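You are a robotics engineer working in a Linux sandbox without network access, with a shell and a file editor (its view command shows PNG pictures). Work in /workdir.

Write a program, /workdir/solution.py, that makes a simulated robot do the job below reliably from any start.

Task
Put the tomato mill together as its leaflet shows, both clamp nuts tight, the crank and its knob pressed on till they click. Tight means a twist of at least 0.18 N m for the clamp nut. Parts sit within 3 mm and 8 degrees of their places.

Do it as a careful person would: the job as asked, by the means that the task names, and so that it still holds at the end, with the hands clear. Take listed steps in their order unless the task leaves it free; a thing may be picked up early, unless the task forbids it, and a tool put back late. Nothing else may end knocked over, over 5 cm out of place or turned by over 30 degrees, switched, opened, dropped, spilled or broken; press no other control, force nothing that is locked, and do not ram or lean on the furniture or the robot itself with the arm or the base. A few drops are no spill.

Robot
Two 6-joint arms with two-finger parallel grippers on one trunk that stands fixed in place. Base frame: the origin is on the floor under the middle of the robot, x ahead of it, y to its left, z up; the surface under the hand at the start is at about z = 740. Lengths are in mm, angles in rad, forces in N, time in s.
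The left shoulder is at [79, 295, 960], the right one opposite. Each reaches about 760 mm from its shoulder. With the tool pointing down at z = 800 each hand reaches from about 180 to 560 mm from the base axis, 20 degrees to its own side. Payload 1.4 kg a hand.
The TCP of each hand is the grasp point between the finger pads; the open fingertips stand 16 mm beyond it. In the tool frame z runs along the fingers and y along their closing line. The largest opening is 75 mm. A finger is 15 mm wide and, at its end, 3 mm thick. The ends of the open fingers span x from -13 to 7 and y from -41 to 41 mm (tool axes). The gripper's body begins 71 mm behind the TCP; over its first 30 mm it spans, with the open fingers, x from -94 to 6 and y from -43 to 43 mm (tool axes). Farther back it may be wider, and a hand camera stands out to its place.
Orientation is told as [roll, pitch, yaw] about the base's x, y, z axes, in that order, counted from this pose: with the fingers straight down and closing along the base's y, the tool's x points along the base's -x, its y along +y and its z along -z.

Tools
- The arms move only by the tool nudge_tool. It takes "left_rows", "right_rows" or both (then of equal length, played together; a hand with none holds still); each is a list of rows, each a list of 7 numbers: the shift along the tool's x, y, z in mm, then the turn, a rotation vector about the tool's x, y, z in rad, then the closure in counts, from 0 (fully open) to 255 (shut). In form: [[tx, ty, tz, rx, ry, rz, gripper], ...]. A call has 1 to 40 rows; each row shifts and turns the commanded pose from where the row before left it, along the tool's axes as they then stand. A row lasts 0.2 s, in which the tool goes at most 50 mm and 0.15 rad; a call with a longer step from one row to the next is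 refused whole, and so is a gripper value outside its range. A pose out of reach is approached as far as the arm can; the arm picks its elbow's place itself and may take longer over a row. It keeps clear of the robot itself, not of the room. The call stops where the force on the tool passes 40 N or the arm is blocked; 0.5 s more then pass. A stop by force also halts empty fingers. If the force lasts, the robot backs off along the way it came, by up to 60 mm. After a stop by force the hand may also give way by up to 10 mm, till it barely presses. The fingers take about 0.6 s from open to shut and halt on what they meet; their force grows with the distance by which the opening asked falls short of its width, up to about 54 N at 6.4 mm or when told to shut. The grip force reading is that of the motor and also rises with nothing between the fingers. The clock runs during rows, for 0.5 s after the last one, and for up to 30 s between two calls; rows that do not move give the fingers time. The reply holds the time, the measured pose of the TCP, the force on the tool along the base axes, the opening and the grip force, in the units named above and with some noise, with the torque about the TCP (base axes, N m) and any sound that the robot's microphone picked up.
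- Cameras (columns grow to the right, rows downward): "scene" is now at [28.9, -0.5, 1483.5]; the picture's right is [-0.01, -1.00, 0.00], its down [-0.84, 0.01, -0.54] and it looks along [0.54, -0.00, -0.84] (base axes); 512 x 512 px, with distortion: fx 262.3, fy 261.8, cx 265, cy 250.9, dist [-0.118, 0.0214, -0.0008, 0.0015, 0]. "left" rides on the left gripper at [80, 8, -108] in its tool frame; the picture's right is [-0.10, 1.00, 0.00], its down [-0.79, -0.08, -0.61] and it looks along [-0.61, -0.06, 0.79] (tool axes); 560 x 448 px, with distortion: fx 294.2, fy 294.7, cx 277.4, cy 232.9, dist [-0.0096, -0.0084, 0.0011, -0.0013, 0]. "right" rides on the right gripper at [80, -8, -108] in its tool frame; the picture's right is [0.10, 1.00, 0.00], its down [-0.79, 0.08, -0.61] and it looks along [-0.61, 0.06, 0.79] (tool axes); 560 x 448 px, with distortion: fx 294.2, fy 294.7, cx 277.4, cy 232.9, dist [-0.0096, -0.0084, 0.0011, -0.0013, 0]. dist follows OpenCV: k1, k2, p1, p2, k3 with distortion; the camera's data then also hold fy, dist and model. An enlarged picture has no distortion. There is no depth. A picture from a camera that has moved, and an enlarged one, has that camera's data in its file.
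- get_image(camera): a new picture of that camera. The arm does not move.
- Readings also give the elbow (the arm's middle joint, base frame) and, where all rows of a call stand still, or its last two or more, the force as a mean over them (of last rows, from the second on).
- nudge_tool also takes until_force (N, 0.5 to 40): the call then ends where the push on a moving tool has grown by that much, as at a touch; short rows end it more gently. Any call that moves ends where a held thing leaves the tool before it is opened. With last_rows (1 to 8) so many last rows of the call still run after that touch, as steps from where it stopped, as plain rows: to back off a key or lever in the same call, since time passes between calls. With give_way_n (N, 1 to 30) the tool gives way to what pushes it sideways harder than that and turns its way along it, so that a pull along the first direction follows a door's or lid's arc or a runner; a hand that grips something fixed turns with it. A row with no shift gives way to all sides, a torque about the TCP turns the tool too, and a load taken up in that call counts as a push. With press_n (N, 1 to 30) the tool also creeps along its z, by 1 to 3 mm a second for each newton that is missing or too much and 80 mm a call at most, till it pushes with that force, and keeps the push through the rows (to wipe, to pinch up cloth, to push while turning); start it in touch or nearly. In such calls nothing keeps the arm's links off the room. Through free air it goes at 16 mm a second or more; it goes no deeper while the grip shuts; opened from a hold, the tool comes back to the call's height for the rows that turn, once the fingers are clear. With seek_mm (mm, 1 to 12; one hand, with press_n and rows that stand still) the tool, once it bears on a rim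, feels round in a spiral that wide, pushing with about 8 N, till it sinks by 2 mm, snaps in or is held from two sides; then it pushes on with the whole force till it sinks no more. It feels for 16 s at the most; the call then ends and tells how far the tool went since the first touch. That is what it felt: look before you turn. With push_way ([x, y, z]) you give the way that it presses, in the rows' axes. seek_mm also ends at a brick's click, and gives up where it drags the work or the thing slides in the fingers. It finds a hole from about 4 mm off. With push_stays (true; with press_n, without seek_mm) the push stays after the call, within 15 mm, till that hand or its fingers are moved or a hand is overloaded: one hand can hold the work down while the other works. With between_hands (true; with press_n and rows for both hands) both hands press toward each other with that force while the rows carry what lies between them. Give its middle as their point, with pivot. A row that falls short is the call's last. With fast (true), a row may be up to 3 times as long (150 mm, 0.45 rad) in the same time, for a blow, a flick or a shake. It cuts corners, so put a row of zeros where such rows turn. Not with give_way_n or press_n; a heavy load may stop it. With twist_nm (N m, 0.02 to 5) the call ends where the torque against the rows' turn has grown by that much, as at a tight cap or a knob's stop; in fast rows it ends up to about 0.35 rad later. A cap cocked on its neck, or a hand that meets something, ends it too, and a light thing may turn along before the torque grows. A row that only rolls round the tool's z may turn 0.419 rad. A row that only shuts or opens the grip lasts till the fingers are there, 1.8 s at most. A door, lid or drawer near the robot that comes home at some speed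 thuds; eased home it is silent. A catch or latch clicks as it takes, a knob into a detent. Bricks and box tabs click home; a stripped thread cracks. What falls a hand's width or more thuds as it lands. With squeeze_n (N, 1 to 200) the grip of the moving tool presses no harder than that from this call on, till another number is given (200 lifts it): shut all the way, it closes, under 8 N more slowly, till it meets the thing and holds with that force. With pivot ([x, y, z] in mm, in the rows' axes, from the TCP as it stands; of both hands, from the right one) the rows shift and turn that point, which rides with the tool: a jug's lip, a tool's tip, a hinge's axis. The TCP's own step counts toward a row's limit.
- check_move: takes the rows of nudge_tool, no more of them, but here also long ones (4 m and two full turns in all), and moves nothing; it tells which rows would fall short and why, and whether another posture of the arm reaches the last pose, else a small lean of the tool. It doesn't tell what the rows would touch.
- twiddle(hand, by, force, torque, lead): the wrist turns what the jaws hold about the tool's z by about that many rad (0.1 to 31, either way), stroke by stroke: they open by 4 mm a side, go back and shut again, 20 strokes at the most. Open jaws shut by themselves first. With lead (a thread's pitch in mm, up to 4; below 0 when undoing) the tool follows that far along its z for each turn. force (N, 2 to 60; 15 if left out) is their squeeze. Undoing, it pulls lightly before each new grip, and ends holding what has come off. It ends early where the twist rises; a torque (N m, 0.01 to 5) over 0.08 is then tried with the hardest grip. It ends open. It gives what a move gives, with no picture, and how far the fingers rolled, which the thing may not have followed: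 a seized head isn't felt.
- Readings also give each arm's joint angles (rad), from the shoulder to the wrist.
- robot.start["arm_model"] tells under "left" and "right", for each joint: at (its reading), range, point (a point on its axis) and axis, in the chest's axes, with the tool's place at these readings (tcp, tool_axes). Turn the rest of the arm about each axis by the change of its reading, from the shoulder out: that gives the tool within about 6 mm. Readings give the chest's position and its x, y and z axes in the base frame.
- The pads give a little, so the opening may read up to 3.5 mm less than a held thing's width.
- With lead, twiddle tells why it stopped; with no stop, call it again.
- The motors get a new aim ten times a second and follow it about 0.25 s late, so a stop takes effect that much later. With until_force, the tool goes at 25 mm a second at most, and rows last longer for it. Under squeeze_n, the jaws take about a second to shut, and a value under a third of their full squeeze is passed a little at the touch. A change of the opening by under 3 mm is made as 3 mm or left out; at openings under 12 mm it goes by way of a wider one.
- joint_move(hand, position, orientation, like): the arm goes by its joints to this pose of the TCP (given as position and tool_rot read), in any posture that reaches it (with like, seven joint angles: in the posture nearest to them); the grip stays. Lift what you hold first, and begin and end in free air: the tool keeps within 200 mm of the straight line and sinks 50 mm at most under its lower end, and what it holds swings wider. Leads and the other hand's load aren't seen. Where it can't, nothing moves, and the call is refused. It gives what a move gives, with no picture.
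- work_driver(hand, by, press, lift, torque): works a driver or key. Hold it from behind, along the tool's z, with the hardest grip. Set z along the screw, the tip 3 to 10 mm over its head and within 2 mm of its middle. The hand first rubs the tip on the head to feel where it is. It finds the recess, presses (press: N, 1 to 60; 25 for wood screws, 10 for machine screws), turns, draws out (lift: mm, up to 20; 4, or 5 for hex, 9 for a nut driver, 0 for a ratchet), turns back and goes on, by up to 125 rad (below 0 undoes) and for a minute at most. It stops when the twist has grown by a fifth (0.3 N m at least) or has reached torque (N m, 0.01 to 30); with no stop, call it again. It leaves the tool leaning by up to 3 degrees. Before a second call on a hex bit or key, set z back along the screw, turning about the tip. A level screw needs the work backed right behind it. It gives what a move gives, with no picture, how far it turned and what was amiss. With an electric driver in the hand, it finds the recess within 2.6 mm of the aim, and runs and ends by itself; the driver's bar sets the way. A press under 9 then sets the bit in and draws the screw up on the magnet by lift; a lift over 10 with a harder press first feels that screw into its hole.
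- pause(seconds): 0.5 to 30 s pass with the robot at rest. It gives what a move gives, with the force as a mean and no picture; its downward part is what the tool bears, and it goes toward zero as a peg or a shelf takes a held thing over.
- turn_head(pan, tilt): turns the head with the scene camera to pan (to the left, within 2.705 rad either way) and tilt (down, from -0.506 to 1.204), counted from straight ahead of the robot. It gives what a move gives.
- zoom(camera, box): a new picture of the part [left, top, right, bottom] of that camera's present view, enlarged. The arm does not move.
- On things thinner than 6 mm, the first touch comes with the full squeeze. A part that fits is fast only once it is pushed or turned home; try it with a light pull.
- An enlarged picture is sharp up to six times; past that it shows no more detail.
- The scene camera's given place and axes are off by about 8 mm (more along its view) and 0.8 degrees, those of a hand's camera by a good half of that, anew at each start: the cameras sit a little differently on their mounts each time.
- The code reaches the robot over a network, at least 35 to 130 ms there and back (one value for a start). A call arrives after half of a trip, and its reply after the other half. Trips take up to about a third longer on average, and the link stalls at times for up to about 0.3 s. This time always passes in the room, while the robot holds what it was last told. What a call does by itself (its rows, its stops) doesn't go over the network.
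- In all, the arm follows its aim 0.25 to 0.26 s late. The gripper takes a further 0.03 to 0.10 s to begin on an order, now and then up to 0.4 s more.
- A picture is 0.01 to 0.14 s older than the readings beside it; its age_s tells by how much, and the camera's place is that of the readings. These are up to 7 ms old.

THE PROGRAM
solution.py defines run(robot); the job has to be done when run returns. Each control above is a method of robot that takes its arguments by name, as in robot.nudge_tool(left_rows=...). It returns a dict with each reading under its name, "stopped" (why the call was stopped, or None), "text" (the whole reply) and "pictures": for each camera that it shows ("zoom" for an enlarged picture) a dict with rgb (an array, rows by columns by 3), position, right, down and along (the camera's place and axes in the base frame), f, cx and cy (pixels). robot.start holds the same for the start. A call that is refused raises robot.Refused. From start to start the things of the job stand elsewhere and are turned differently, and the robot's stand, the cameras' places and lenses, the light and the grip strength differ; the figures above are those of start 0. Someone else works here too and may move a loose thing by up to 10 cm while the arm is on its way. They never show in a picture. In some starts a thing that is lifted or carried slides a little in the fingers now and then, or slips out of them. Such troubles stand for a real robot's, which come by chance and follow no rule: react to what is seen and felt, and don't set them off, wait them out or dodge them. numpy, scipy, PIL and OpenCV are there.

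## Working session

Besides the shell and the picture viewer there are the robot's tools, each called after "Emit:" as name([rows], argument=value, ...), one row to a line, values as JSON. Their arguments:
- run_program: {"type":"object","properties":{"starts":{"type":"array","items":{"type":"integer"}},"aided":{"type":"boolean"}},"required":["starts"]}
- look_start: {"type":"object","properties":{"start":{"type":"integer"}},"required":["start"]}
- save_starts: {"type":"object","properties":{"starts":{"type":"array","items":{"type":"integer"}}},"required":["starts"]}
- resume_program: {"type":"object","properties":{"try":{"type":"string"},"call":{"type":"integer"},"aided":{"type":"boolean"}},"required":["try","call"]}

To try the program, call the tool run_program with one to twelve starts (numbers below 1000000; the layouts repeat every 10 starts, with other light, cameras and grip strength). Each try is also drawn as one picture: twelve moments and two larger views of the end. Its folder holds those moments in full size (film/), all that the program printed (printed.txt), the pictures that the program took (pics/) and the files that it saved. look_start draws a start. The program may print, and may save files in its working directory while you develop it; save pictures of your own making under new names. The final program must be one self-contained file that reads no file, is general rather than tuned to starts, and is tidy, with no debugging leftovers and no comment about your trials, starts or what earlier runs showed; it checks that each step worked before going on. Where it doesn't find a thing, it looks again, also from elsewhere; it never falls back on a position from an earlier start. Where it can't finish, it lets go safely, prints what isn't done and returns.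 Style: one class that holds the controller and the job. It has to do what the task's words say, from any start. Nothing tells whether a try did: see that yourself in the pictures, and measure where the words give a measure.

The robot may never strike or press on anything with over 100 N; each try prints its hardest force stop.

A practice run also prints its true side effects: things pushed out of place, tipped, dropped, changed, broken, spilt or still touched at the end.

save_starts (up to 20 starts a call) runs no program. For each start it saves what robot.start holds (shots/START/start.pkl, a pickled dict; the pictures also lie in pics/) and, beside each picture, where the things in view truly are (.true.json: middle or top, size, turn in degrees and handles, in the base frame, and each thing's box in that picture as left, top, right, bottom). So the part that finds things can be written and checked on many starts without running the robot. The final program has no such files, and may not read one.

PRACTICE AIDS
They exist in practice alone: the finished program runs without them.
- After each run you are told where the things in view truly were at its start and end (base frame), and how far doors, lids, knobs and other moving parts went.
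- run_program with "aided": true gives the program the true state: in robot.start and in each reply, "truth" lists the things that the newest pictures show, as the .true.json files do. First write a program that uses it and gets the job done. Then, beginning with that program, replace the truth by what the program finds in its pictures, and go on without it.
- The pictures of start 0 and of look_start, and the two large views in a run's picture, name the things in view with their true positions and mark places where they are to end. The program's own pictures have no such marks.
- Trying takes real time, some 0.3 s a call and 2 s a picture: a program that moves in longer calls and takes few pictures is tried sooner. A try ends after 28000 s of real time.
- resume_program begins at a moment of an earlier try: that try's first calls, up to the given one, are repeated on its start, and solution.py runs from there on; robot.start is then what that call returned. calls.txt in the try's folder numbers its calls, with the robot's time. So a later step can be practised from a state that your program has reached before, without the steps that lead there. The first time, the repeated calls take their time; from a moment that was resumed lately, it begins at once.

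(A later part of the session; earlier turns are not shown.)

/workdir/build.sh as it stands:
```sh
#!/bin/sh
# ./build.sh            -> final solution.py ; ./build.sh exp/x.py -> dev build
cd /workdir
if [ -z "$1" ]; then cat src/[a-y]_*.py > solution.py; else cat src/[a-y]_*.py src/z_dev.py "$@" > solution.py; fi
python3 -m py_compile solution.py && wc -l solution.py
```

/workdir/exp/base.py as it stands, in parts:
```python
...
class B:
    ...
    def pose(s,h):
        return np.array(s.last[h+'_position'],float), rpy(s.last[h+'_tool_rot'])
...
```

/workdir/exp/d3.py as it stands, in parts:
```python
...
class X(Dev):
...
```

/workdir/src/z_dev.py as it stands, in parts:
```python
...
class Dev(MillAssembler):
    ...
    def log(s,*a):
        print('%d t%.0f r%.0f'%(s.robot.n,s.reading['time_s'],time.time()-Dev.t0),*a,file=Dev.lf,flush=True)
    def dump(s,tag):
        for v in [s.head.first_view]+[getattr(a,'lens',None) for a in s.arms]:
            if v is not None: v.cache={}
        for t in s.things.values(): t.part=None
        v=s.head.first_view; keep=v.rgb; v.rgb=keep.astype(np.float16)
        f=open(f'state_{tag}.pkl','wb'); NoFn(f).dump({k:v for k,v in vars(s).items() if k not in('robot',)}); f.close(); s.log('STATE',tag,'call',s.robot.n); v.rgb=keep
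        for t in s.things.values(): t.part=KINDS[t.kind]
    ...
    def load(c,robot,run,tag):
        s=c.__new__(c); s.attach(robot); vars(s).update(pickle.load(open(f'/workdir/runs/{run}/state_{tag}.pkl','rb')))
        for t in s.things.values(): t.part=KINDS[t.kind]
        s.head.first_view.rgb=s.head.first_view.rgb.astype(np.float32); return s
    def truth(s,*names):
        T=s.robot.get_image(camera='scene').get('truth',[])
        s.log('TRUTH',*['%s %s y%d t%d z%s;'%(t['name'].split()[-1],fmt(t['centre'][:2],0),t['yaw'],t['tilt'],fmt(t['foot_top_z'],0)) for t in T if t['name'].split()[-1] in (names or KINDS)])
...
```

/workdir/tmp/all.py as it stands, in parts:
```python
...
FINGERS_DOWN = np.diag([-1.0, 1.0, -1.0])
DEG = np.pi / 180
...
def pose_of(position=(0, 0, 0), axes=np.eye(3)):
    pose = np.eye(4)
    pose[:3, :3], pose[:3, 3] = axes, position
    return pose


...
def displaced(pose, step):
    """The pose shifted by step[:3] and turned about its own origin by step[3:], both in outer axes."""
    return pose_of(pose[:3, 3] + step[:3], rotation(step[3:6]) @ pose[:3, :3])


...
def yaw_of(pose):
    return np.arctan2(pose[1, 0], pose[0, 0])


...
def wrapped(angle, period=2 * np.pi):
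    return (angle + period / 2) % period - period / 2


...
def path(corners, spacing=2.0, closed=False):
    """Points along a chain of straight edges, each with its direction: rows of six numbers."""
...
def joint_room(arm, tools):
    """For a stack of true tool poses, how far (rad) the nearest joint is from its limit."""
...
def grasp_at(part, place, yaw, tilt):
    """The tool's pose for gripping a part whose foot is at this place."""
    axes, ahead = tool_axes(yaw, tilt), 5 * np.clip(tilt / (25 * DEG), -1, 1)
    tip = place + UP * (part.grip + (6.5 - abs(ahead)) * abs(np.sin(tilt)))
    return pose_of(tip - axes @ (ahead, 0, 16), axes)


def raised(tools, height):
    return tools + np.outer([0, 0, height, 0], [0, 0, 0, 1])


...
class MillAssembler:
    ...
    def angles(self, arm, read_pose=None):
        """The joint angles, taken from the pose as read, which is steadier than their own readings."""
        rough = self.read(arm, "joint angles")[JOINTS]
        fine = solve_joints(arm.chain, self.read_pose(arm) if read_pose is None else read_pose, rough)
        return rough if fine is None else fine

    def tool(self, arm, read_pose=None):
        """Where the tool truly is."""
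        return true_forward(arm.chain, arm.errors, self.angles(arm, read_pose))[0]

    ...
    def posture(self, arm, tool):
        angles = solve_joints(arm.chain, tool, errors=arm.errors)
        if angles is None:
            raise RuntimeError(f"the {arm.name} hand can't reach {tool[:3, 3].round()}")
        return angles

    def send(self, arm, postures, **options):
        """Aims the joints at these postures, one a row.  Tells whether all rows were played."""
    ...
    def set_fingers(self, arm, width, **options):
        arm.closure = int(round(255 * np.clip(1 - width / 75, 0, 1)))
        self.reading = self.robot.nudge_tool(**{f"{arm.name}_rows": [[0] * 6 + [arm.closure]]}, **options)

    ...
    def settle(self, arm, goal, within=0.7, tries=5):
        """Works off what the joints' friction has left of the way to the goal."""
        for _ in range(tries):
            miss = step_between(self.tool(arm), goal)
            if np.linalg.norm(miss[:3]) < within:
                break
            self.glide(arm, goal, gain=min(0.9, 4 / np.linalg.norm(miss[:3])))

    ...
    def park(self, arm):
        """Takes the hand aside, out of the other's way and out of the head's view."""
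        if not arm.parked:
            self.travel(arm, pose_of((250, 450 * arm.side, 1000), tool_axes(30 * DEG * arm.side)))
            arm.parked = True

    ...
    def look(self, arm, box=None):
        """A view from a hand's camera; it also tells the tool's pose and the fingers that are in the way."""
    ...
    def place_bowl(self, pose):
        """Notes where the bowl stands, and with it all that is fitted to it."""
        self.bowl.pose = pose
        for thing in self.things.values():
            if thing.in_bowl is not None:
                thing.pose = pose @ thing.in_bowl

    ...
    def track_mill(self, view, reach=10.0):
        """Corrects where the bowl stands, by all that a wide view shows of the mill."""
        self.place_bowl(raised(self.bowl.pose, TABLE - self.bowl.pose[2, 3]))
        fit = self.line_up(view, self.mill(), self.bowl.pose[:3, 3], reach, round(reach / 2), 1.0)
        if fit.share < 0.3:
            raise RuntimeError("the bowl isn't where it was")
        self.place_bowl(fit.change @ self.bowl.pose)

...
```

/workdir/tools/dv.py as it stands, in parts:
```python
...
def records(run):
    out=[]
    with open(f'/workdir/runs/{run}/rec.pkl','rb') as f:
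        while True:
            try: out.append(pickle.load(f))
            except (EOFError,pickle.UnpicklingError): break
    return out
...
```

View /workdir/tmp/a.png

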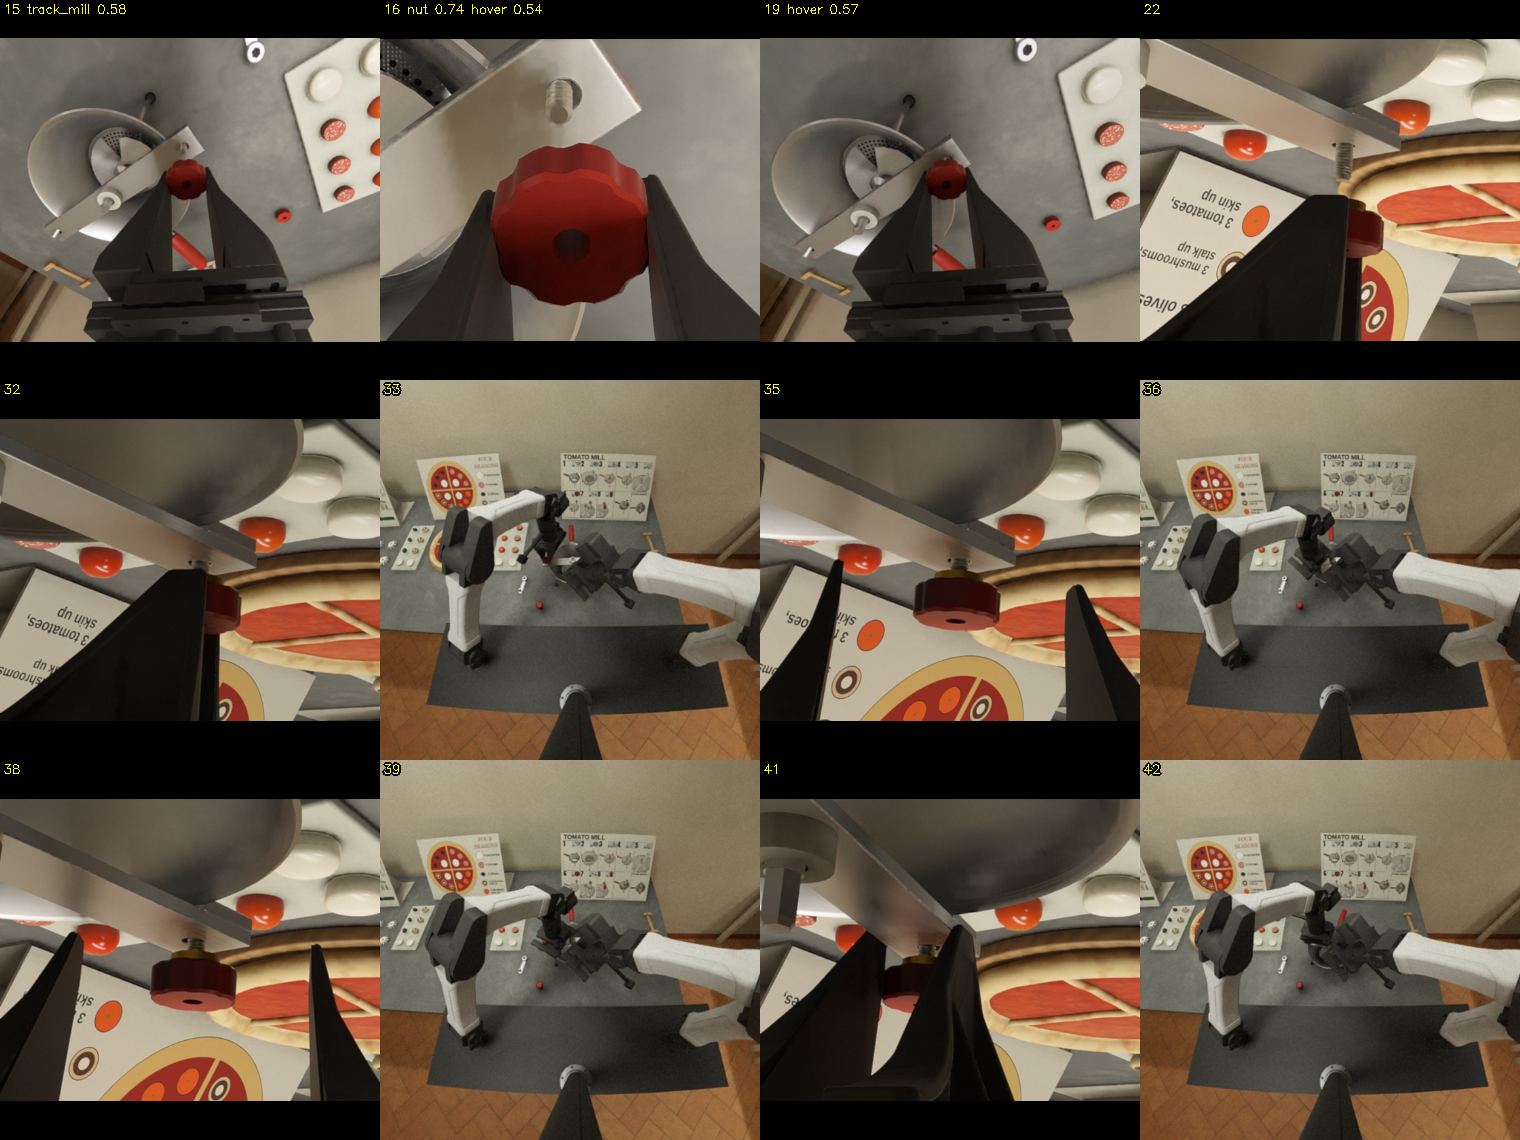

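```bash
cd /workdir && cat > exp/r.py <<'E'
def run(robot):
    import traceback
    m=X.load(robot,'016_start21','on')
    try:
        arm=m.arms[0]; t=arm.held
        m.park(m.arms[1])
        tyaw=lambda T: yaw_of(T@pose_of(axes=FINGERS_DOWN))
        foot=(m.tool(arm)@t.hold)[2,3]; m.log('foot',foot)
        m.send(arm,[m.posture(arm,raised(m.tool(arm),-3))])
        turned=0; tight=False
        def at(yaw):
            p=(m.bowl.pose@t.local)[:3,3].copy(); p[2]=max(foot-turned/6.283,857.5)+1.5
            return grasp_at(t.part,p,yaw,0)
        d=m.tool(arm)[:3,3]-arm.chain.points[0]; y0=np.arctan2(d[1],d[0])
        ys=y0+np.arange(-130,131,2)*DEG; ys=ys[joint_room(arm,np.array([at(y) for y in ys]))>0]; m.log('range',ys[[0,-1]]/DEG,len(ys))
        for k in range(14):
            y=y0+wrapped(tyaw(m.tool(arm))-y0); A=m.tool(arm,arm.aim)
            n=int((y-ys[0])/0.14)
            for c in range(0,n,7):
                ok=m.send(arm,[m.posture(arm,displaced(A,np.r_[0,0,0,0,0,-0.14*(j+1)])) for j in range(c,min(c+7,n))],twist_nm=0.12)
                if not ok: break
            turned+=y-(y0+wrapped(tyaw(m.tool(arm))-y0)); m.log('turned',turned)
            m.truth('bowl','nut')
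            if not ok:
                m.log(m.reading['text'][-200:])
                m.dump('stop%d'%k)
                if turned>24: break
            m.send(arm,[m.angles(arm)])
            m.set_fingers(arm,40); arm.held=None; t.hold=None
            t.in_bowl=raised(t.local,max(foot-turned/6.283-857.5,0)); m.place_bowl(m.bowl.pose)
            y=y0+wrapped(tyaw(m.tool(arm))-y0)
            m.send(arm,[m.posture(arm,at(a)) for a in np.linspace(y,ys[-1],int((ys[-1]-y)/0.14)+2)[1:]])
            v=m.look(arm); m.track_mill(v,5)
            m.settle(arm,at(ys[-1]),1.3,3)
            m.set_fingers(arm,0,squeeze_n=20)
        for j in range(14):
            A=m.tool(arm,arm.aim)
            m.send(arm,[m.posture(arm,displaced(A,np.r_[0,0,0,0,0,-0.03]))]*2)
            if j%3==2: m.truth('bowl','nut')
    except Exception: m.log(traceback.format_exc()); print('EXC')
E
./build.sh exp/d3.py exp/r.py
```

```text
1481 solution.py
```

Emit:
resume_program(try="016_start21", call=301, aided=true)

```text
start 21: the program ran to its end; ended at 645 s after 134 calls; force stops 0; side effects: mill nut1 is still touched; picture: runs/017_start21/film.png
truly, at the start (base frame, mm): tomato mill bowl middle [565.0, -22.0, 805.0], turned -88.0 degrees; sieve disc middle [353.0, -139.0, 751.0], turned 116.0 degrees; mill paddle middle [538.0, -247.0, 789.0], turned 84.0 degrees; bridge bar middle [568.0, -345.0, 754.0], turned 7.0 degrees; bearing bush middle [405.0, -15.0, 748.0], turned -21.0 degrees; clamp nut middle [656.0, 172.0, 747.0], turned 141.0 degrees; clamp nut middle [446.0, 154.0, 747.0], turned -166.0 degrees; mill crank middle [354.0, 222.0, 753.0], turned 169.0 degrees; crank knob middle [360.0, 104.0, 760.0], turned 58.0 degrees; mozzarella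 slice middle [457.0, 278.0, 754.0], turned -90.0 degrees; mozzarella slice middle [460.0, 342.0, 754.0], turned 90.0 degrees; sausage slice middle [523.0, 278.0, 754.0], turned -53.0 degrees; tomato half middle [526.0, 342.0, 756.0], turned 127.0 degrees; prep board middle [557.0, 310.0, 744.0], turned -90.0 degrees; sausage slice middle [589.0, 278.0, 754.0], turned -16.0 degrees; tomato half middle [592.0, 342.0, 756.0], turned 164.0 degrees
truly, at the end (base frame, mm): tomato mill bowl middle [450.0, 21.0, 805.0], turned -176.0 degrees; sieve disc middle [400.0, 18.0, 794.0], turned 160.0 degrees; mill paddle middle [401.0, 17.0, 834.0], turned -177.0 degrees; bridge bar middle [401.0, 18.0, 855.0], turned 94.0 degrees; bearing bush middle [401.0, 18.0, 858.0], turned -7.0 degrees; clamp nut middle [656.0, 172.0, 747.0], turned 141.0 degrees; clamp nut middle [393.0, 114.0, 865.0], turned 130.0 degrees; mill crank middle [354.0, 222.0, 753.0], turned 169.0 degrees; crank knob middle [261.0, 139.0, 760.0], turned 27.0 degrees; mozzarella slice middle [457.0, 278.0, 754.0], turned -90.0 degrees; sausage slice middle [523.0, 278.0, 754.0], turned -53.0 degrees; mozzarella slice middle [460.0, 342.0, 754.0], turned 90.0 degrees; sausage slice middle [589.0, 278.0, 754.0], turned -16.0 degrees; prep board middle [557.0, 310.0, 744.0], turned -90.0 degrees; tomato half middle [526.0, 342.0, 756.0], turned 127.0 degrees; sausage slice middle [655.0, 278.0, 754.0], turned 21.0 degrees
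```

```bash
cd /workdir && grep -E "TRUTH|turned|range|foot|STATE|stopped" runs/017_start21/log.txt | sed 's/nut \[656[^;]*;//' | cut -c1-200; echo; sed -n 16,32p runs/017_start21/log.txt | cut -c1-170; echo; tail -32 runs/017_start21/log.txt | sed 's/nut \[656[^;]*;//'| cut -c1-170
```

```text
1 t434 r8 foot 863.458128258103
2 t435 r10 range [-147.97   88.03] 119
5 t441 r25 turned 2.083532112099916
6 t441 r26 TRUTH bowl [452 18] y-176 t0 z[740 870]; 
18 t463 r60 turned 6.133698735952807
19 t463 r61 TRUTH bowl [452 19] y-175 t0 z[740 870];  nut [394 111] y163 t0 z[863 878];
32 t485 r95 turned 10.174721009359981
33 t485 r96 TRUTH bowl [452 19] y-176 t0 z[739 871];  nut [395 112] y-69 t0 z[863 878];
44 t506 r131 turned 14.22496016790819
45 t506 r132 TRUTH bowl [451 20] y-176 t0 z[740 870];  nut [394 113] y61 t0 z[862 877];
56 t527 r166 turned 18.27460223749382
57 t527 r168 TRUTH bowl [451 20] y-176 t0 z[740 870];  nut [394 113] y-173 t0 z[861 876];
68 t547 r200 turned 22.32495005223796
69 t547 r202 TRUTH bowl [451 20] y-175 t0 z[740 870];  nut [393 113] y-43 t0 z[860 876];
80 t568 r237 turned 26.371592736535934
81 t568 r239 TRUTH bowl [451 20] y-175 t0 z[740 870];  nut [393 113] y85 t0 z[860 875];
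92 t589 r279 turned 30.41824270030137
93 t589 r280 TRUTH bowl [451 20] y-175 t0 z[740 870];  nut [393 113] y-144 t0 z[859 874];
104 t610 r315 turned 34.47390938593623
105 t610 r316 TRUTH bowl [451 21] y-175 t0 z[740 870];  nut [393 113] y-16 t0 z[858 873];
115 t630 r345   mv7 l [392.1 111.5 877.6] y-112.9 l0.6 lag [0.0 0.0 0.0 0.0 0.0 0.0] F [-0.4 0.8 0.7] M [-0.01 -0.03 -0.11] w 26.2 {'stopped': 'stopped in row 5 (left hand): the torque grew by the amo
115 t630 r345 turned 37.98823455888225
116 t630 r346 TRUTH bowl [451 21] y-175 t0 z[740 870];  nut [393 114] y142 t0 z[858 873];
stopped in row 5 (left hand): the torque grew by the amount asked; the commanded pose is now the measured one
116 t630 r346 STATE stop9 call 116
120 t633 r354 TRUTH bowl [451 21] y-176 t0 z[740 870];  nut [393 114] y139 t0 z[858 873];
124 t636 r362 TRUTH bowl [451 21] y-176 t0 z[740 870];  nut [393 114] y135 t0 z[858 873];
128 t639 r370 TRUTH bowl [450 21] y-176 t0 z[740 870];  nut [393 114] y132 t0 z[858 873];
132 t642 r377 TRUTH bowl [450 21] y-176 t0 z[740 870];  nut [393 114] y131 t0 z[858 873];

13 t453 r41   grip l [394.2 107.5 884.5] y88.5 l0.5 lag [-1.5 -1.8 1.5 -0.2 0.2 -0.3] F [3.5 -1.4 0.0] M [0.04 0.07 -0.04] w 27.2 
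14 t456 r47   mv7 l [392.0 107.4 884.2] y32.5 l0.3 lag [0.7 -1.6 1.8 -0.2 0.1 -0.4] F [-4.4 2.1 -0.4] M [-0.08 -0.11 0.04] w 27.2 
15 t458 r51   mv7 l [392.1 108.2 884.7] y-23.4 l0.6 lag [0.6 -2.4 1.3 -0.1 -0.1 -0.7] F [-2.5 2.0 -0.2] M [-0.02 -0.03 0.07] w 27.2 
16 t460 r54   mv7 l [393.1 108.4 884.3] y-79.2 l1.0 lag [-0.4 -2.6 1.7 -0.5 -0.1 -1.0] F [0.2 -0.4 1.0] M [-0.01 -0.07 0.04] w 27.2 
17 t462 r58   mv7 l [394.1 108.5 884.1] y-135.8 l0.9 lag [-1.4 -2.7 1.9 -0.3 0.3 -0.5] F [2.5 -1.1 0.5] M [0.06 0.09 0.02] w 27.2 
18 t463 r60   mv1 l [393.9 108.2 883.8] y-143.6 l1.0 lag [-1.3 -2.4 2.2 -0.5 0.2 -0.8] F [0.3 1.5 -0.6] M [-0.21 -0.09 0.04] w 27.2 
18 t463 r60 turned 6.133698735952807
19 t463 r61 TRUTH bowl [452 19] y-175 t0 z[740 870]; nut [656 172] y141 t0 z[740 755]; nut [394 111] y163 t0 z[863 878];
20 t464 r63   mv1 l [394.5 108.8 883.7] y-143.5 l1.2 lag [-0.5 -0.6 0.1 -0.1 0.1 -0.1] F [-0.2 -0.4 0.0] M [-0.10 -0.04 0.01] w 27.2 
21 t465 r64   grip l [394.4 108.8 883.8] y-143.5 l1.2 lag [-0.4 -0.6 0.0 -0.1 0.1 -0.1] F [0.1 -0.1 -0.4] M [0.02 0.00 -0.01] w 40.0 
22 t471 r68   mv29 l [393.5 109.0 882.6] y87.5 l0.4 lag [-0.3 -1.6 0.9 -0.4 -0.1 0.5] F [2.2 -0.6 0.2] M [0.05 0.01 -0.02] w 40.0 
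23 t471 r70   fit track_mill [399.7 10.9 738.6] y0.3 l0.0 share 0.47 n391
24 t472 r71   mv1 l [392.2 108.2 882.1] y88.2 l0.1 lag [0.0 -2.2 2.2 -0.4 -0.1 0.3] F [0.5 0.6 -0.3] M [0.00 0.00 0.00] w 40.0 
25 t473 r71   mv1 l [391.9 108.4 882.1] y88.3 l0.2 lag [0.5 -3.0 3.4 -0.4 -0.3 -0.0] F [-0.4 0.9 -0.7] M [0.02 -0.02 0.00] w 40.0 
26 t474 r72   mv1 l [392.1 107.9 882.5] y88.3 l0.1 lag [0.8 -3.4 4.2 -0.3 -0.4 -0.3] F [0.8 -0.9 -0.6] M [-0.02 -0.04 0.01] w 40.0 
27 t476 r74   grip l [392.6 106.1 883.9] y88.1 l0.2 lag [0.3 -1.7 2.8 -0.3 -0.1 -0.0] F [-1.1 0.1 -0.2] M [-0.08 -0.08 -0.03] w 26.3 
28 t478 r79   mv7 l [391.5 107.2 884.8] y32.5 l0.3 lag [1.3 -2.7 2.0 -0.3 0.0 -0.6] F [-2.0 0.4 -0.7] M [0.01 -0.01 0.03] w 26.3 

108 t619 r323   mv29 l [392.6 113.3 878.3] y87.5 l0.3 lag [-1.3 -4.3 0.7 -0.3 -0.0 0.5] F [1.3 -0.5 0.1] M [0.03 0.01 -0.02] w 40.0 
109 t619 r325   fit track_mill [398.5 13.1 739.0] y0.1 l0.0 share 0.45 n382
110 t620 r325   mv1 l [390.4 110.5 878.3] y88.2 l0.1 lag [-0.5 -4.8 1.2 -0.2 -0.1 0.3] F [0.4 -0.3 -0.5] M [0.02 -0.01 -0.05] w 40.0 
111 t622 r328   grip l [391.6 109.2 878.4] y88.5 l0.6 lag [-1.6 -3.5 1.2 -0.1 0.5 0.0] F [0.7 0.2 -0.4] M [-0.08 -0.08 0.04] w 26.2 
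112 t624 r332   mv7 l [390.7 109.4 879.0] y33.0 l0.2 lag [-0.7 -3.7 0.6 -0.1 0.4 -0.6] F [0.0 -0.8 -1.0] M [0.13 0.08 0.07] w 26.2 
113 t626 r337   mv7 l [390.4 110.5 878.7] y-23.2 l0.4 lag [-0.5 -4.8 0.9 0.1 -0.1 -0.6] F [-2.3 1.4 -0.7] M [-0.01 0.03 0.08] w 26.2 
114 t628 r341   mv7 l [391.1 111.0 878.1] y-79.3 l0.7 lag [-1.2 -5.3 1.4 -0.4 0.1 -0.6] F [-0.9 2.7 -1.5] M [-0.08 0.12 0.08] w 26.2 
115 t630 r345   mv7 l [392.1 111.5 877.6] y-112.9 l0.6 lag [0.0 0.0 0.0 0.0 0.0 0.0] F [-0.4 0.8 0.7] M [-0.01 -0.03 -0.11] w 26.2 {'stopped': 'stopped in row 5 (left han
115 t630 r345 turned 37.98823455888225
116 t630 r346 TRUTH bowl [451 21] y-175 t0 z[740 870];  nut [393 114] y142 t0 z[858 873];
116 t630 r346  axes: [[1.0, 0.0, 0.0], [0.0, 1.0, 0.0], [0.0, 0.0, 1.0]]
head pan, tilt: [-0.002, 1.049]
stopped in row 5 (left hand): the torque grew by the amount asked; the commanded pose is now the measured one
116 t630 r346 STATE stop9 call 116
117 t631 r349   mv2 l [392.3 111.1 877.8] y-113.1 l0.6 lag [-0.2 0.4 -0.1 0.0 0.1 -1.5] F [1.1 -0.5 0.2] M [-0.14 -0.10 0.09] w 26.2 
118 t632 r351   mv2 l [392.4 111.0 877.8] y-113.9 l0.5 lag [-0.3 0.5 -0.1 0.0 0.0 -2.5] F [-0.4 0.4 1.0] M [-0.18 -0.15 0.12] w 26.2 
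119 t633 r353   mv2 l [392.5 111.0 877.9] y-115.6 l0.5 lag [-0.4 0.5 -0.3 0.1 0.0 -2.5] F [2.3 -0.9 0.5] M [0.13 0.20 0.22] w 26.2 
120 t633 r354 TRUTH bowl [451 21] y-176 t0 z[740 870];  nut [393 114] y139 t0 z[858 873];
121 t634 r357   mv2 l [392.6 111.2 877.7] y-117.2 l0.6 lag [-0.5 0.3 -0.1 0.0 0.0 -2.5] F [0.9 -0.8 1.2] M [0.16 0.08 0.18] w 26.2 
122 t635 r359   mv2 l [392.4 110.9 877.9] y-119.0 l0.4 lag [-0.3 0.6 -0.2 0.2 0.1 -2.5] F [4.1 -1.8 0.3] M [0.13 0.16 0.30] w 26.2 
123 t636 r361   mv2 l [392.7 111.2 877.8] y-120.4 l0.5 lag [-0.6 0.3 -0.2 0.1 0.0 -2.7] F [1.0 -0.9 -0.3] M [-0.20 -0.05 0.27] w 26.2 
124 t636 r362 TRUTH bowl [451 21] y-176 t0 z[740 870];  nut [393 114] y135 t0 z[858 873];
125 t637 r365   mv2 l [392.9 111.2 877.6] y-122.1 l0.5 lag [-0.8 0.3 0.1 0.3 0.2 -2.8] F [0.5 -0.8 0.9] M [0.02 0.01 0.24] w 26.2 
126 t638 r367   mv2 l [393.0 111.3 877.5] y-123.5 l0.5 lag [-0.9 0.2 0.1 0.2 0.1 -3.1] F [1.4 0.1 1.2] M [-0.07 -0.11 0.23] w 26.2 
127 t639 r369   mv2 l [393.1 111.2 877.7] y-125.6 l0.5 lag [-1.0 0.3 -0.0 0.3 0.2 -2.7] F [2.3 -1.5 0.0] M [0.08 0.07 0.28] w 26.3 
128 t639 r370 TRUTH bowl [450 21] y-176 t0 z[740 870];  nut [393 114] y132 t0 z[858 873];
129 t640 r372   mv2 l [393.2 111.4 877.4] y-127.4 l0.4 lag [-1.1 0.1 0.2 0.3 0.1 -2.7] F [1.9 -2.1 0.8] M [-0.12 -0.11 0.22] w 26.5 
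130 t641 r374   mv2 l [393.1 111.2 877.4] y-128.9 l0.5 lag [-1.0 0.3 0.3 0.4 0.2 -2.9] F [1.5 -0.3 0.3] M [-0.14 -0.07 0.25] w 26.6 
131 t642 r375   mv2 l [393.1 111.3 877.3] y-131.0 l0.5 lag [-1.0 0.2 0.3 0.3 0.2 -2.5] F [1.1 -0.6 1.0] M [0.01 0.02 0.21] w 26.7 
132 t642 r377 TRUTH bowl [450 21] y-176 t0 z[740 870];  nut [393 114] y131 t0 z[858 873];
133 t644 r378   mv2 l [392.8 110.9 877.4] y-132.5 l0.5 lag [-0.7 0.6 0.2 0.3 0.1 -2.7] F [2.8 -2.8 -0.3] M [0.15 0.14 0.21] w 26.7 
134 t644 r380   mv2 l [393.1 111.6 877.3] y-134.5 l0.4 lag [-1.0 -0.0 0.4 0.3 -0.0 -2.4] F [0.3 -0.9 -0.9] M [-0.13 -0.09 0.23] w 26.9 
```

```bash
cd /workdir && sed -n 1,150p runs/017_start21/log.txt | grep -E "mv|grip" | awk '$1<=16 || ($1>=44 && $1<=62)' | sed 's/ r[0-9]* / /' | cut -c1-150; python3 - <<'E'
import sys; sys.path.insert(0,'tools')
from dv import *
R=records('017_start21')
from collections import Counter
c=Counter()
for i,(n,kw,rep) in enumerate(R):
    for l in rep['text'].split('\n'):
        k=l.split(':')[0]; c[k]+=1
print(c)
print(R[18][2]['text'][-400:])
E
```

```text
1 t434   mv19 r [249.2 -448.3 999.2] y-29.7 l0.0 lag [0.8 -1.7 0.8 0.0 -0.0 -0.3] F [-1.0 -0.1 -1.5] M [-0.03 -0.01 0.00] w 75.0 
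2 t435   mv1 l [394.9 107.0 882.4] y-27.2 l1.1 lag [0.5 0.4 -3.4 0.2 0.2 0.1] F [4.1 -1.6 2.4] M [0.02 0.30 -0.01] w 25.6 
3 t438   mv7 l [395.2 107.2 882.3] y-82.6 l1.1 lag [0.2 0.2 -3.3 0.2 0.0 -0.6] F [2.6 -2.1 2.1] M [0.11 0.40 0.07] w 25.6 
4 t440   mv7 l [395.0 107.6 881.8] y-138.9 l0.6 lag [0.4 -0.2 -2.8 -0.3 0.1 -0.5] F [2.6 0.3 2.4] M [-0.15 0.35 0.05] w 25.6 
5 t441   mv1 l [395.3 108.9 881.6] y-146.6 l0.4 lag [0.1 -1.6 -2.6 -0.5 0.2 -0.8] F [-0.4 0.2 0.5] M [-0.12 0.00 0.02] w 25.6 
7 t442   mv1 l [395.0 109.1 881.7] y-146.6 l0.4 lag [0.3 -0.2 -0.1 -0.0 -0.0 0.0] F [0.3 0.9 -0.9] M [-0.02 0.02 -0.03] w 25.6 
8 t443   grip l [395.0 109.0 881.7] y-146.7 l0.4 lag [0.3 -0.1 -0.1 -0.0 0.0 0.1] F [-0.2 0.6 -0.9] M [0.00 0.03 0.00] w 39.6 
9 t450   mv30 l [394.4 108.8 883.2] y87.7 l0.4 lag [-0.3 -0.9 1.0 -0.4 0.1 0.3] F [2.3 0.1 0.9] M [0.02 0.04 -0.01] w 39.6 
11 t451   mv1 l [393.6 108.6 883.0] y88.2 l0.3 lag [-0.6 -1.8 2.0 -0.5 -0.3 0.2] F [2.0 -0.3 -0.4] M [0.05 0.01 -0.01] w 39.6 
12 t452   mv1 l [393.0 107.5 884.2] y88.2 l0.1 lag [-0.4 -1.8 1.8 -0.4 -0.3 0.0] F [-1.9 1.7 -0.4] M [-0.01 -0.01 -0.04] w 39.6 
13 t453   grip l [394.2 107.5 884.5] y88.5 l0.5 lag [-1.5 -1.8 1.5 -0.2 0.2 -0.3] F [3.5 -1.4 0.0] M [0.04 0.07 -0.04] w 27.2 
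14 t456   mv7 l [392.0 107.4 884.2] y32.5 l0.3 lag [0.7 -1.6 1.8 -0.2 0.1 -0.4] F [-4.4 2.1 -0.4] M [-0.08 -0.11 0.04] w 27.2 
15 t458   mv7 l [392.1 108.2 884.7] y-23.4 l0.6 lag [0.6 -2.4 1.3 -0.1 -0.1 -0.7] F [-2.5 2.0 -0.2] M [-0.02 -0.03 0.07] w 27.2 
16 t460   mv7 l [393.1 108.4 884.3] y-79.2 l1.0 lag [-0.4 -2.6 1.7 -0.5 -0.1 -1.0] F [0.2 -0.4 1.0] M [-0.01 -0.07 0.04] w 27.2 
44 t506   mv1 l [393.7 109.2 882.4] y-143.9 l1.1 lag [-1.8 -2.4 2.0 -0.6 0.5 -0.7] F [3.3 -1.0 0.0] M [-0.04 0.09 0.04] w 27.0 
46 t507   mv1 l [394.0 110.6 882.1] y-143.8 l1.1 lag [-0.3 -1.4 0.3 0.0 0.0 -0.1] F [0.1 -0.5 0.6] M [0.00 0.02 -0.02] w 27.0 
47 t508   grip l [393.9 110.5 882.2] y-143.7 l1.1 lag [-0.2 -1.3 0.2 -0.0 -0.0 -0.1] F [0.3 -0.1 0.1] M [-0.04 0.00 0.00] w 40.0 
48 t515   mv29 l [393.7 110.3 881.3] y87.7 l0.4 lag [-1.1 -2.0 0.9 -0.4 0.0 0.3] F [2.7 -0.3 -0.3] M [0.03 0.01 -0.01] w 40.0 
50 t516   mv1 l [392.8 110.3 881.8] y88.3 l0.0 lag [-1.4 -3.0 1.2 -0.4 0.0 0.0] F [-1.1 1.0 -0.2] M [0.00 0.01 0.04] w 40.0 
51 t518   grip l [392.6 109.0 882.0] y88.5 l0.2 lag [-1.2 -1.7 1.1 -0.3 0.1 -0.2] F [-1.5 1.0 -0.1] M [-0.01 0.03 0.03] w 26.6 
52 t520   mv7 l [393.1 110.1 882.3] y32.9 l0.2 lag [-1.7 -2.9 0.7 -0.1 0.4 -0.7] F [1.8 -1.1 -0.5] M [0.04 -0.03 0.06] w 26.6 
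53 t522   mv7 l [392.4 109.1 882.5] y-23.2 l0.1 lag [-1.0 -1.9 0.5 0.2 0.3 -0.8] F [3.1 -2.0 -0.6] M [-0.02 0.09 0.08] w 26.6 
54 t524   mv7 l [392.6 109.3 881.9] y-79.6 l0.6 lag [-1.3 -2.0 1.1 -0.2 0.2 -0.5] F [-1.1 0.9 -0.4] M [-0.02 0.02 0.06] w 26.6 
55 t526   mv7 l [393.1 109.2 881.8] y-135.7 l0.8 lag [-1.7 -1.9 1.3 -0.3 0.3 -0.6] F [2.4 -1.3 0.2] M [-0.02 0.05 0.08] w 26.5 
56 t527   mv1 l [393.0 109.3 881.6] y-143.5 l0.9 lag [-1.6 -2.0 1.4 -0.3 0.4 -0.8] F [2.2 0.9 0.3] M [-0.11 0.02 0.08] w 26.5 
58 t528   mv1 l [393.7 110.5 881.4] y-143.3 l0.9 lag [-0.7 -1.2 0.2 -0.0 0.0 -0.2] F [0.9 -0.7 1.6] M [-0.12 -0.05 0.02] w 26.5 
59 t529   grip l [393.7 110.5 881.5] y-143.4 l0.9 lag [-0.7 -1.2 0.1 -0.0 0.0 -0.1] F [0.1 -0.2 -0.4] M [-0.01 0.01 0.02] w 39.5 
60 t535   mv29 l [392.9 112.0 880.4] y87.8 l0.3 lag [-0.6 -2.9 1.2 -0.3 -0.1 0.2] F [2.1 0.1 -0.1] M [0.02 0.04 -0.02] w 39.5 
62 t536   mv1 l [392.3 109.7 881.2] y88.3 l0.2 lag [-0.7 -3.4 1.3 -0.4 0.1 -0.1] F [1.1 -0.2 -0.2] M [0.00 0.03 -0.04] w 39.5 
Counter({'time_s': 111, 'left_position': 111, 'left_tool_rot': 111, 'left_ft_force': 111, 'left_moment': 111, 'left_gripper_width': 111, 'left_grasp_force': 111, 'left_joint angles': 111, 'left_elbow': 111, 'right_position': 111, 'right_tool_rot': 111, 'right_ft_force': 111, 'right_moment': 111, 'right_gripper_width': 111, 'right_grasp_force': 111, 'right_joint angles': 111, 'right_elbow': 111, 'chest position': 111, 'chest axes': 111, 'head pan, tilt': 111, "left joints allow a turn about the tool's z of": 110, 'taken': 24, 'left_mean force': 18, 'right_mean force': 18, "right joints allow a turn about the tool's z of": 1, 'stopped in row 5 (left hand)': 1})
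: [-0.4, 0.9, -1.1]
right_moment: [0.0, 0.01, 0.03]
right_gripper_width: 75.0
right_grasp_force: 0.0
right_joint angles: [-0.649, 0.033, 0.0, 1.714, 1.347, 1.58, -0.122]
right_elbow: [82.9, -317.1, 1223.8]
left joints allow a turn about the tool's z of: [0.175, -4.014]
chest position: [-0.1, 0.1, 960.3]
chest axes: [[1.0, 0.0, 0.0], [0.0, 1.0, 0.0], [0.0, 0.0, 1.0]]
head pan, tilt: [-0.002, 1.049]
```

```bash
cd /workdir && grep -E "mv29|grip.*w (39|40)" runs/017_start21/log.txt | sed 's/ r[0-9]* / /' | cut -c1-130;  grep -E "track_mill" runs/017_start21/log.txt | cut -c1-100;  sed -n 1,200p runs/017_start21/log.txt | grep -E "mv|grip" | awk '$1>=96 && $1<=108' | sed 's/ r[0-9]* / /' | cut -c1-150
```

```text
8 t443   grip l [395.0 109.0 881.7] y-146.7 l0.4 lag [0.3 -0.1 -0.1 -0.0 0.0 0.1] F [-0.2 0.6 -0.9] M [0.00 0.03 0.00] w 39.6 
21 t465   grip l [394.4 108.8 883.8] y-143.5 l1.2 lag [-0.4 -0.6 0.0 -0.1 0.1 -0.1] F [0.1 -0.1 -0.4] M [0.02 0.00 -0.01] w 40.0 
22 t471   mv29 l [393.5 109.0 882.6] y87.5 l0.4 lag [-0.3 -1.6 0.9 -0.4 -0.1 0.5] F [2.2 -0.6 0.2] M [0.05 0.01 -0.02] w 40.0 
35 t487   grip l [395.4 109.7 884.0] y-143.3 l1.6 lag [-0.4 -0.9 0.3 -0.1 0.1 -0.2] F [0.1 -0.4 0.2] M [0.00 0.03 0.00] w 40.3 
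36 t493   mv29 l [393.2 109.0 881.2] y88.0 l0.4 lag [-0.8 -1.7 1.7 -0.3 -0.2 0.0] F [-0.2 1.2 -0.3] M [0.02 0.01 -0.02] w 40.3 
47 t508   grip l [393.9 110.5 882.2] y-143.7 l1.1 lag [-0.2 -1.3 0.2 -0.0 -0.0 -0.1] F [0.3 -0.1 0.1] M [-0.04 0.00 0.00] w 40.0 
48 t515   mv29 l [393.7 110.3 881.3] y87.7 l0.4 lag [-1.1 -2.0 0.9 -0.4 0.0 0.3] F [2.7 -0.3 -0.3] M [0.03 0.01 -0.01] w 40.0 
59 t529   grip l [393.7 110.5 881.5] y-143.4 l0.9 lag [-0.7 -1.2 0.1 -0.0 0.0 -0.1] F [0.1 -0.2 -0.4] M [-0.01 0.01 0.02] w 39.5 
60 t535   mv29 l [392.9 112.0 880.4] y87.8 l0.3 lag [-0.6 -2.9 1.2 -0.3 -0.1 0.2] F [2.1 0.1 -0.1] M [0.02 0.04 -0.02] w 39.5 
71 t549   grip l [393.5 110.7 880.2] y-143.7 l1.2 lag [-0.5 -1.5 1.0 -0.2 0.2 -0.1] F [-0.3 0.3 0.1] M [0.02 0.02 0.03] w 39.8 
72 t556   mv29 l [392.9 111.3 879.6] y87.9 l0.3 lag [-0.8 -2.5 1.3 -0.3 0.1 0.1] F [3.8 0.0 -0.1] M [-0.01 0.02 -0.02] w 39.8 
83 t570   grip l [393.3 111.1 880.9] y-143.5 l0.9 lag [-0.4 -1.2 0.0 -0.2 0.0 -0.2] F [0.0 -0.6 -0.4] M [-0.03 0.03 0.05] w 40.0 
84 t577   mv29 l [392.7 111.7 879.4] y87.8 l0.2 lag [-1.4 -3.0 0.8 -0.2 0.1 0.2] F [1.9 -1.1 1.2] M [0.01 0.02 -0.05] w 40.0 
95 t591   grip l [393.0 111.1 879.8] y-143.5 l0.7 lag [-0.8 -1.3 -0.2 -0.0 -0.0 -0.1] F [0.3 -0.8 -0.1] M [-0.01 0.00 0.00] w 40.0
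96 t598   mv29 l [392.3 112.2 878.8] y87.7 l0.2 lag [-0.8 -3.2 0.8 -0.2 -0.1 0.3] F [1.4 -0.7 0.6] M [0.01 0.05 0.00] w 40.0 
107 t612   grip l [393.0 111.9 879.0] y-143.8 l0.9 lag [-1.0 -2.3 -0.1 -0.2 0.0 -0.2] F [0.3 -0.5 -0.4] M [0.01 -0.03 0.03] w 40.0
108 t619   mv29 l [392.6 113.3 878.3] y87.5 l0.3 lag [-1.3 -4.3 0.7 -0.3 -0.0 0.5] F [1.3 -0.5 0.1] M [0.03 0.01 -0.02] w 40.0 
10 t450 r37   fit track_mill [400.1 10.9 738.7] y1.2 l0.0 share 0.41 n390
23 t471 r70   fit track_mill [399.7 10.9 738.6] y0.3 l0.0 share 0.47 n391
37 t493 r106   fit track_mill [399.3 11.8 738.8] y-0.3 l0.0 share 0.54 n389
49 t515 r142   fit track_mill [399.3 12.6 738.5] y0.1 l0.0 share 0.52 n389
61 t535 r178   fit track_mill [398.9 12.2 738.4] y-0.1 l0.0 share 0.41 n383
73 t556 r211   fit track_mill [398.6 12.2 738.7] y0.2 l0.0 share 0.40 n385
85 t577 r249   fit track_mill [398.9 12.5 738.6] y0.1 l0.0 share 0.39 n386
97 t598 r290   fit track_mill [398.6 12.5 738.8] y-0.0 l0.0 share 0.40 n384
109 t619 r325   fit track_mill [398.5 13.1 739.0] y0.1 l0.0 share 0.45 n382
96 t598   mv29 l [392.3 112.2 878.8] y87.7 l0.2 lag [-0.8 -3.2 0.8 -0.2 -0.1 0.3] F [1.4 -0.7 0.6] M [0.01 0.05 0.00] w 40.0 
98 t598   mv1 l [391.2 110.0 879.3] y88.2 l0.1 lag [-0.6 -3.8 1.0 -0.2 0.1 0.1] F [0.7 -0.2 -0.6] M [0.01 0.00 -0.01] w 40.0 
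99 t600   grip l [391.6 109.3 879.4] y88.4 l0.2 lag [-1.0 -3.1 0.9 -0.2 0.1 -0.1] F [0.7 -1.0 -0.2] M [-0.02 -0.02 -0.03] w 27.2 
100 t603   mv7 l [390.9 109.5 879.9] y32.6 l0.4 lag [-0.4 -3.3 0.5 -0.1 0.5 -0.4] F [-2.2 0.7 0.7] M [-0.10 -0.05 0.02] w 27.2 
101 t605   mv7 l [391.7 110.0 880.1] y-23.2 l0.1 lag [-1.1 -3.9 0.2 0.0 0.3 -0.8] F [2.9 -0.3 0.5] M [-0.08 0.08 0.04] w 27.2 
102 t607   mv7 l [391.8 110.2 879.6] y-79.2 l0.3 lag [-1.2 -4.1 0.8 -0.2 0.0 -0.9] F [1.8 -1.6 0.4] M [-0.01 -0.18 0.05] w 27.2 
103 t609   mv7 l [392.6 111.2 879.2] y-135.5 l0.4 lag [-2.0 -5.0 1.2 -0.2 0.1 -0.8] F [3.8 -1.6 -1.2] M [0.03 0.09 0.05] w 27.2 
104 t610   mv1 l [392.0 109.6 878.9] y-143.9 l0.8 lag [-1.4 -3.4 1.5 -0.4 0.4 -0.4] F [1.8 -2.0 0.6] M [-0.12 0.00 0.04] w 27.2 
106 t611   mv1 l [393.1 112.0 879.0] y-143.8 l0.9 lag [-1.1 -2.4 -0.1 -0.2 0.0 -0.2] F [0.4 -0.8 0.6] M [-0.04 -0.04 0.00] w 27.2 
107 t612   grip l [393.0 111.9 879.0] y-143.8 l0.9 lag [-1.0 -2.3 -0.1 -0.2 0.0 -0.2] F [0.3 -0.5 -0.4] M [0.01 -0.03 0.03] w 40.0 
108 t619   mv29 l [392.6 113.3 878.3] y87.5 l0.3 lag [-1.3 -4.3 0.7 -0.3 -0.0 0.5] F [1.3 -0.5 0.1] M [0.03 0.01 -0.02] w 40.0 
```

```bash
cd /workdir
cat > exp/r.py <<'E'
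def run(robot):
    import traceback
    m=X.load(robot,'017_start21','stop9')
    try:
        arm=m.arms[0]
        m.set_fingers(arm,0,squeeze_n=200)
        for j in range(24):
            A=m.tool(arm,arm.aim)
            m.send(arm,[m.posture(arm,displaced(A,np.r_[0,0,0,0,0,-0.04]))]*2)
            if j%2==1: m.truth('bowl','nut')
    except Exception: m.log(traceback.format_exc()); print('EXC')
E
./build.sh exp/d3.py exp/r.py; tail -22 runs/017_start21/calls.txt | head -5 | cut -c1-100
```

```text
1452 solution.py
414 625.6 s nudge_tool
415 627.7 s nudge_tool
416 629.6 s nudge_tool
417 629.7 s get_image
418 630.8 s nudge_tool
```

Emit:
resume_program(try="017_start21", call=417, aided=true)

```text
start 21: the program ran to its end; ended at 657 s after 37 calls; force stops 0; side effects: mill nut1 is still touched; picture: runs/018_start21/film.png
truly, at the start (base frame, mm): tomato mill bowl middle [565.0, -22.0, 805.0], turned -88.0 degrees; sieve disc middle [353.0, -139.0, 751.0], turned 116.0 degrees; mill paddle middle [538.0, -247.0, 789.0], turned 84.0 degrees; bridge bar middle [568.0, -345.0, 754.0], turned 7.0 degrees; bearing bush middle [405.0, -15.0, 748.0], turned -21.0 degrees; clamp nut middle [656.0, 172.0, 747.0], turned 141.0 degrees; clamp nut middle [446.0, 154.0, 747.0], turned -166.0 degrees; mill crank middle [354.0, 222.0, 753.0], turned 169.0 degrees; crank knob middle [360.0, 104.0, 760.0], turned 58.0 degrees; mozzarella slice middle [457.0, 278.0, 754.0], turned -90.0 degrees; mozzarella slice middle [460.0, 342.0, 754.0], turned 90.0 degrees; sausage slice middle [523.0, 278.0, 754.0], turned -53.0 degrees; tomato half middle [526.0, 342.0, 756.0], turned 127.0 degrees; prep board middle [557.0, 310.0, 744.0], turned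 -90.0 degrees; sausage slice middle [589.0, 278.0, 754.0], turned -16.0 degrees; tomato half middle [592.0, 342.0, 756.0], turned 164.0 degrees
truly, at the end (base frame, mm): tomato mill bowl middle [390.0, -16.0, 810.0], turned 150.0 degrees; sieve disc middle [348.0, 10.0, 797.0], turned 125.0 degrees; mill paddle middle [347.0, 11.0, 837.0], turned 149.0 degrees; bridge bar middle [346.0, 12.0, 858.0], turned 59.0 degrees; bearing bush middle [346.0, 11.0, 861.0], turned -41.0 degrees; clamp nut middle [656.0, 172.0, 747.0], turned 141.0 degrees; clamp nut middle [394.0, 95.0, 867.0], turned 99.0 degrees; mill crank middle [354.0, 222.0, 753.0], turned 169.0 degrees; crank knob middle [261.0, 139.0, 760.0], turned 27.0 degrees; mozzarella slice middle [457.0, 278.0, 754.0], turned -90.0 degrees; sausage slice middle [523.0, 278.0, 754.0], turned -53.0 degrees; mozzarella slice middle [460.0, 342.0, 754.0], turned 90.0 degrees; sausage slice middle [589.0, 278.0, 754.0], turned -16.0 degrees; prep board middle [557.0, 310.0, 744.0], turned -90.0 degrees; sausage slice middle [655.0, 278.0, 754.0], turned 21.0 degrees; wooden rest middle [568.0, -345.0, 746.0], turned 7.0 degrees
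```

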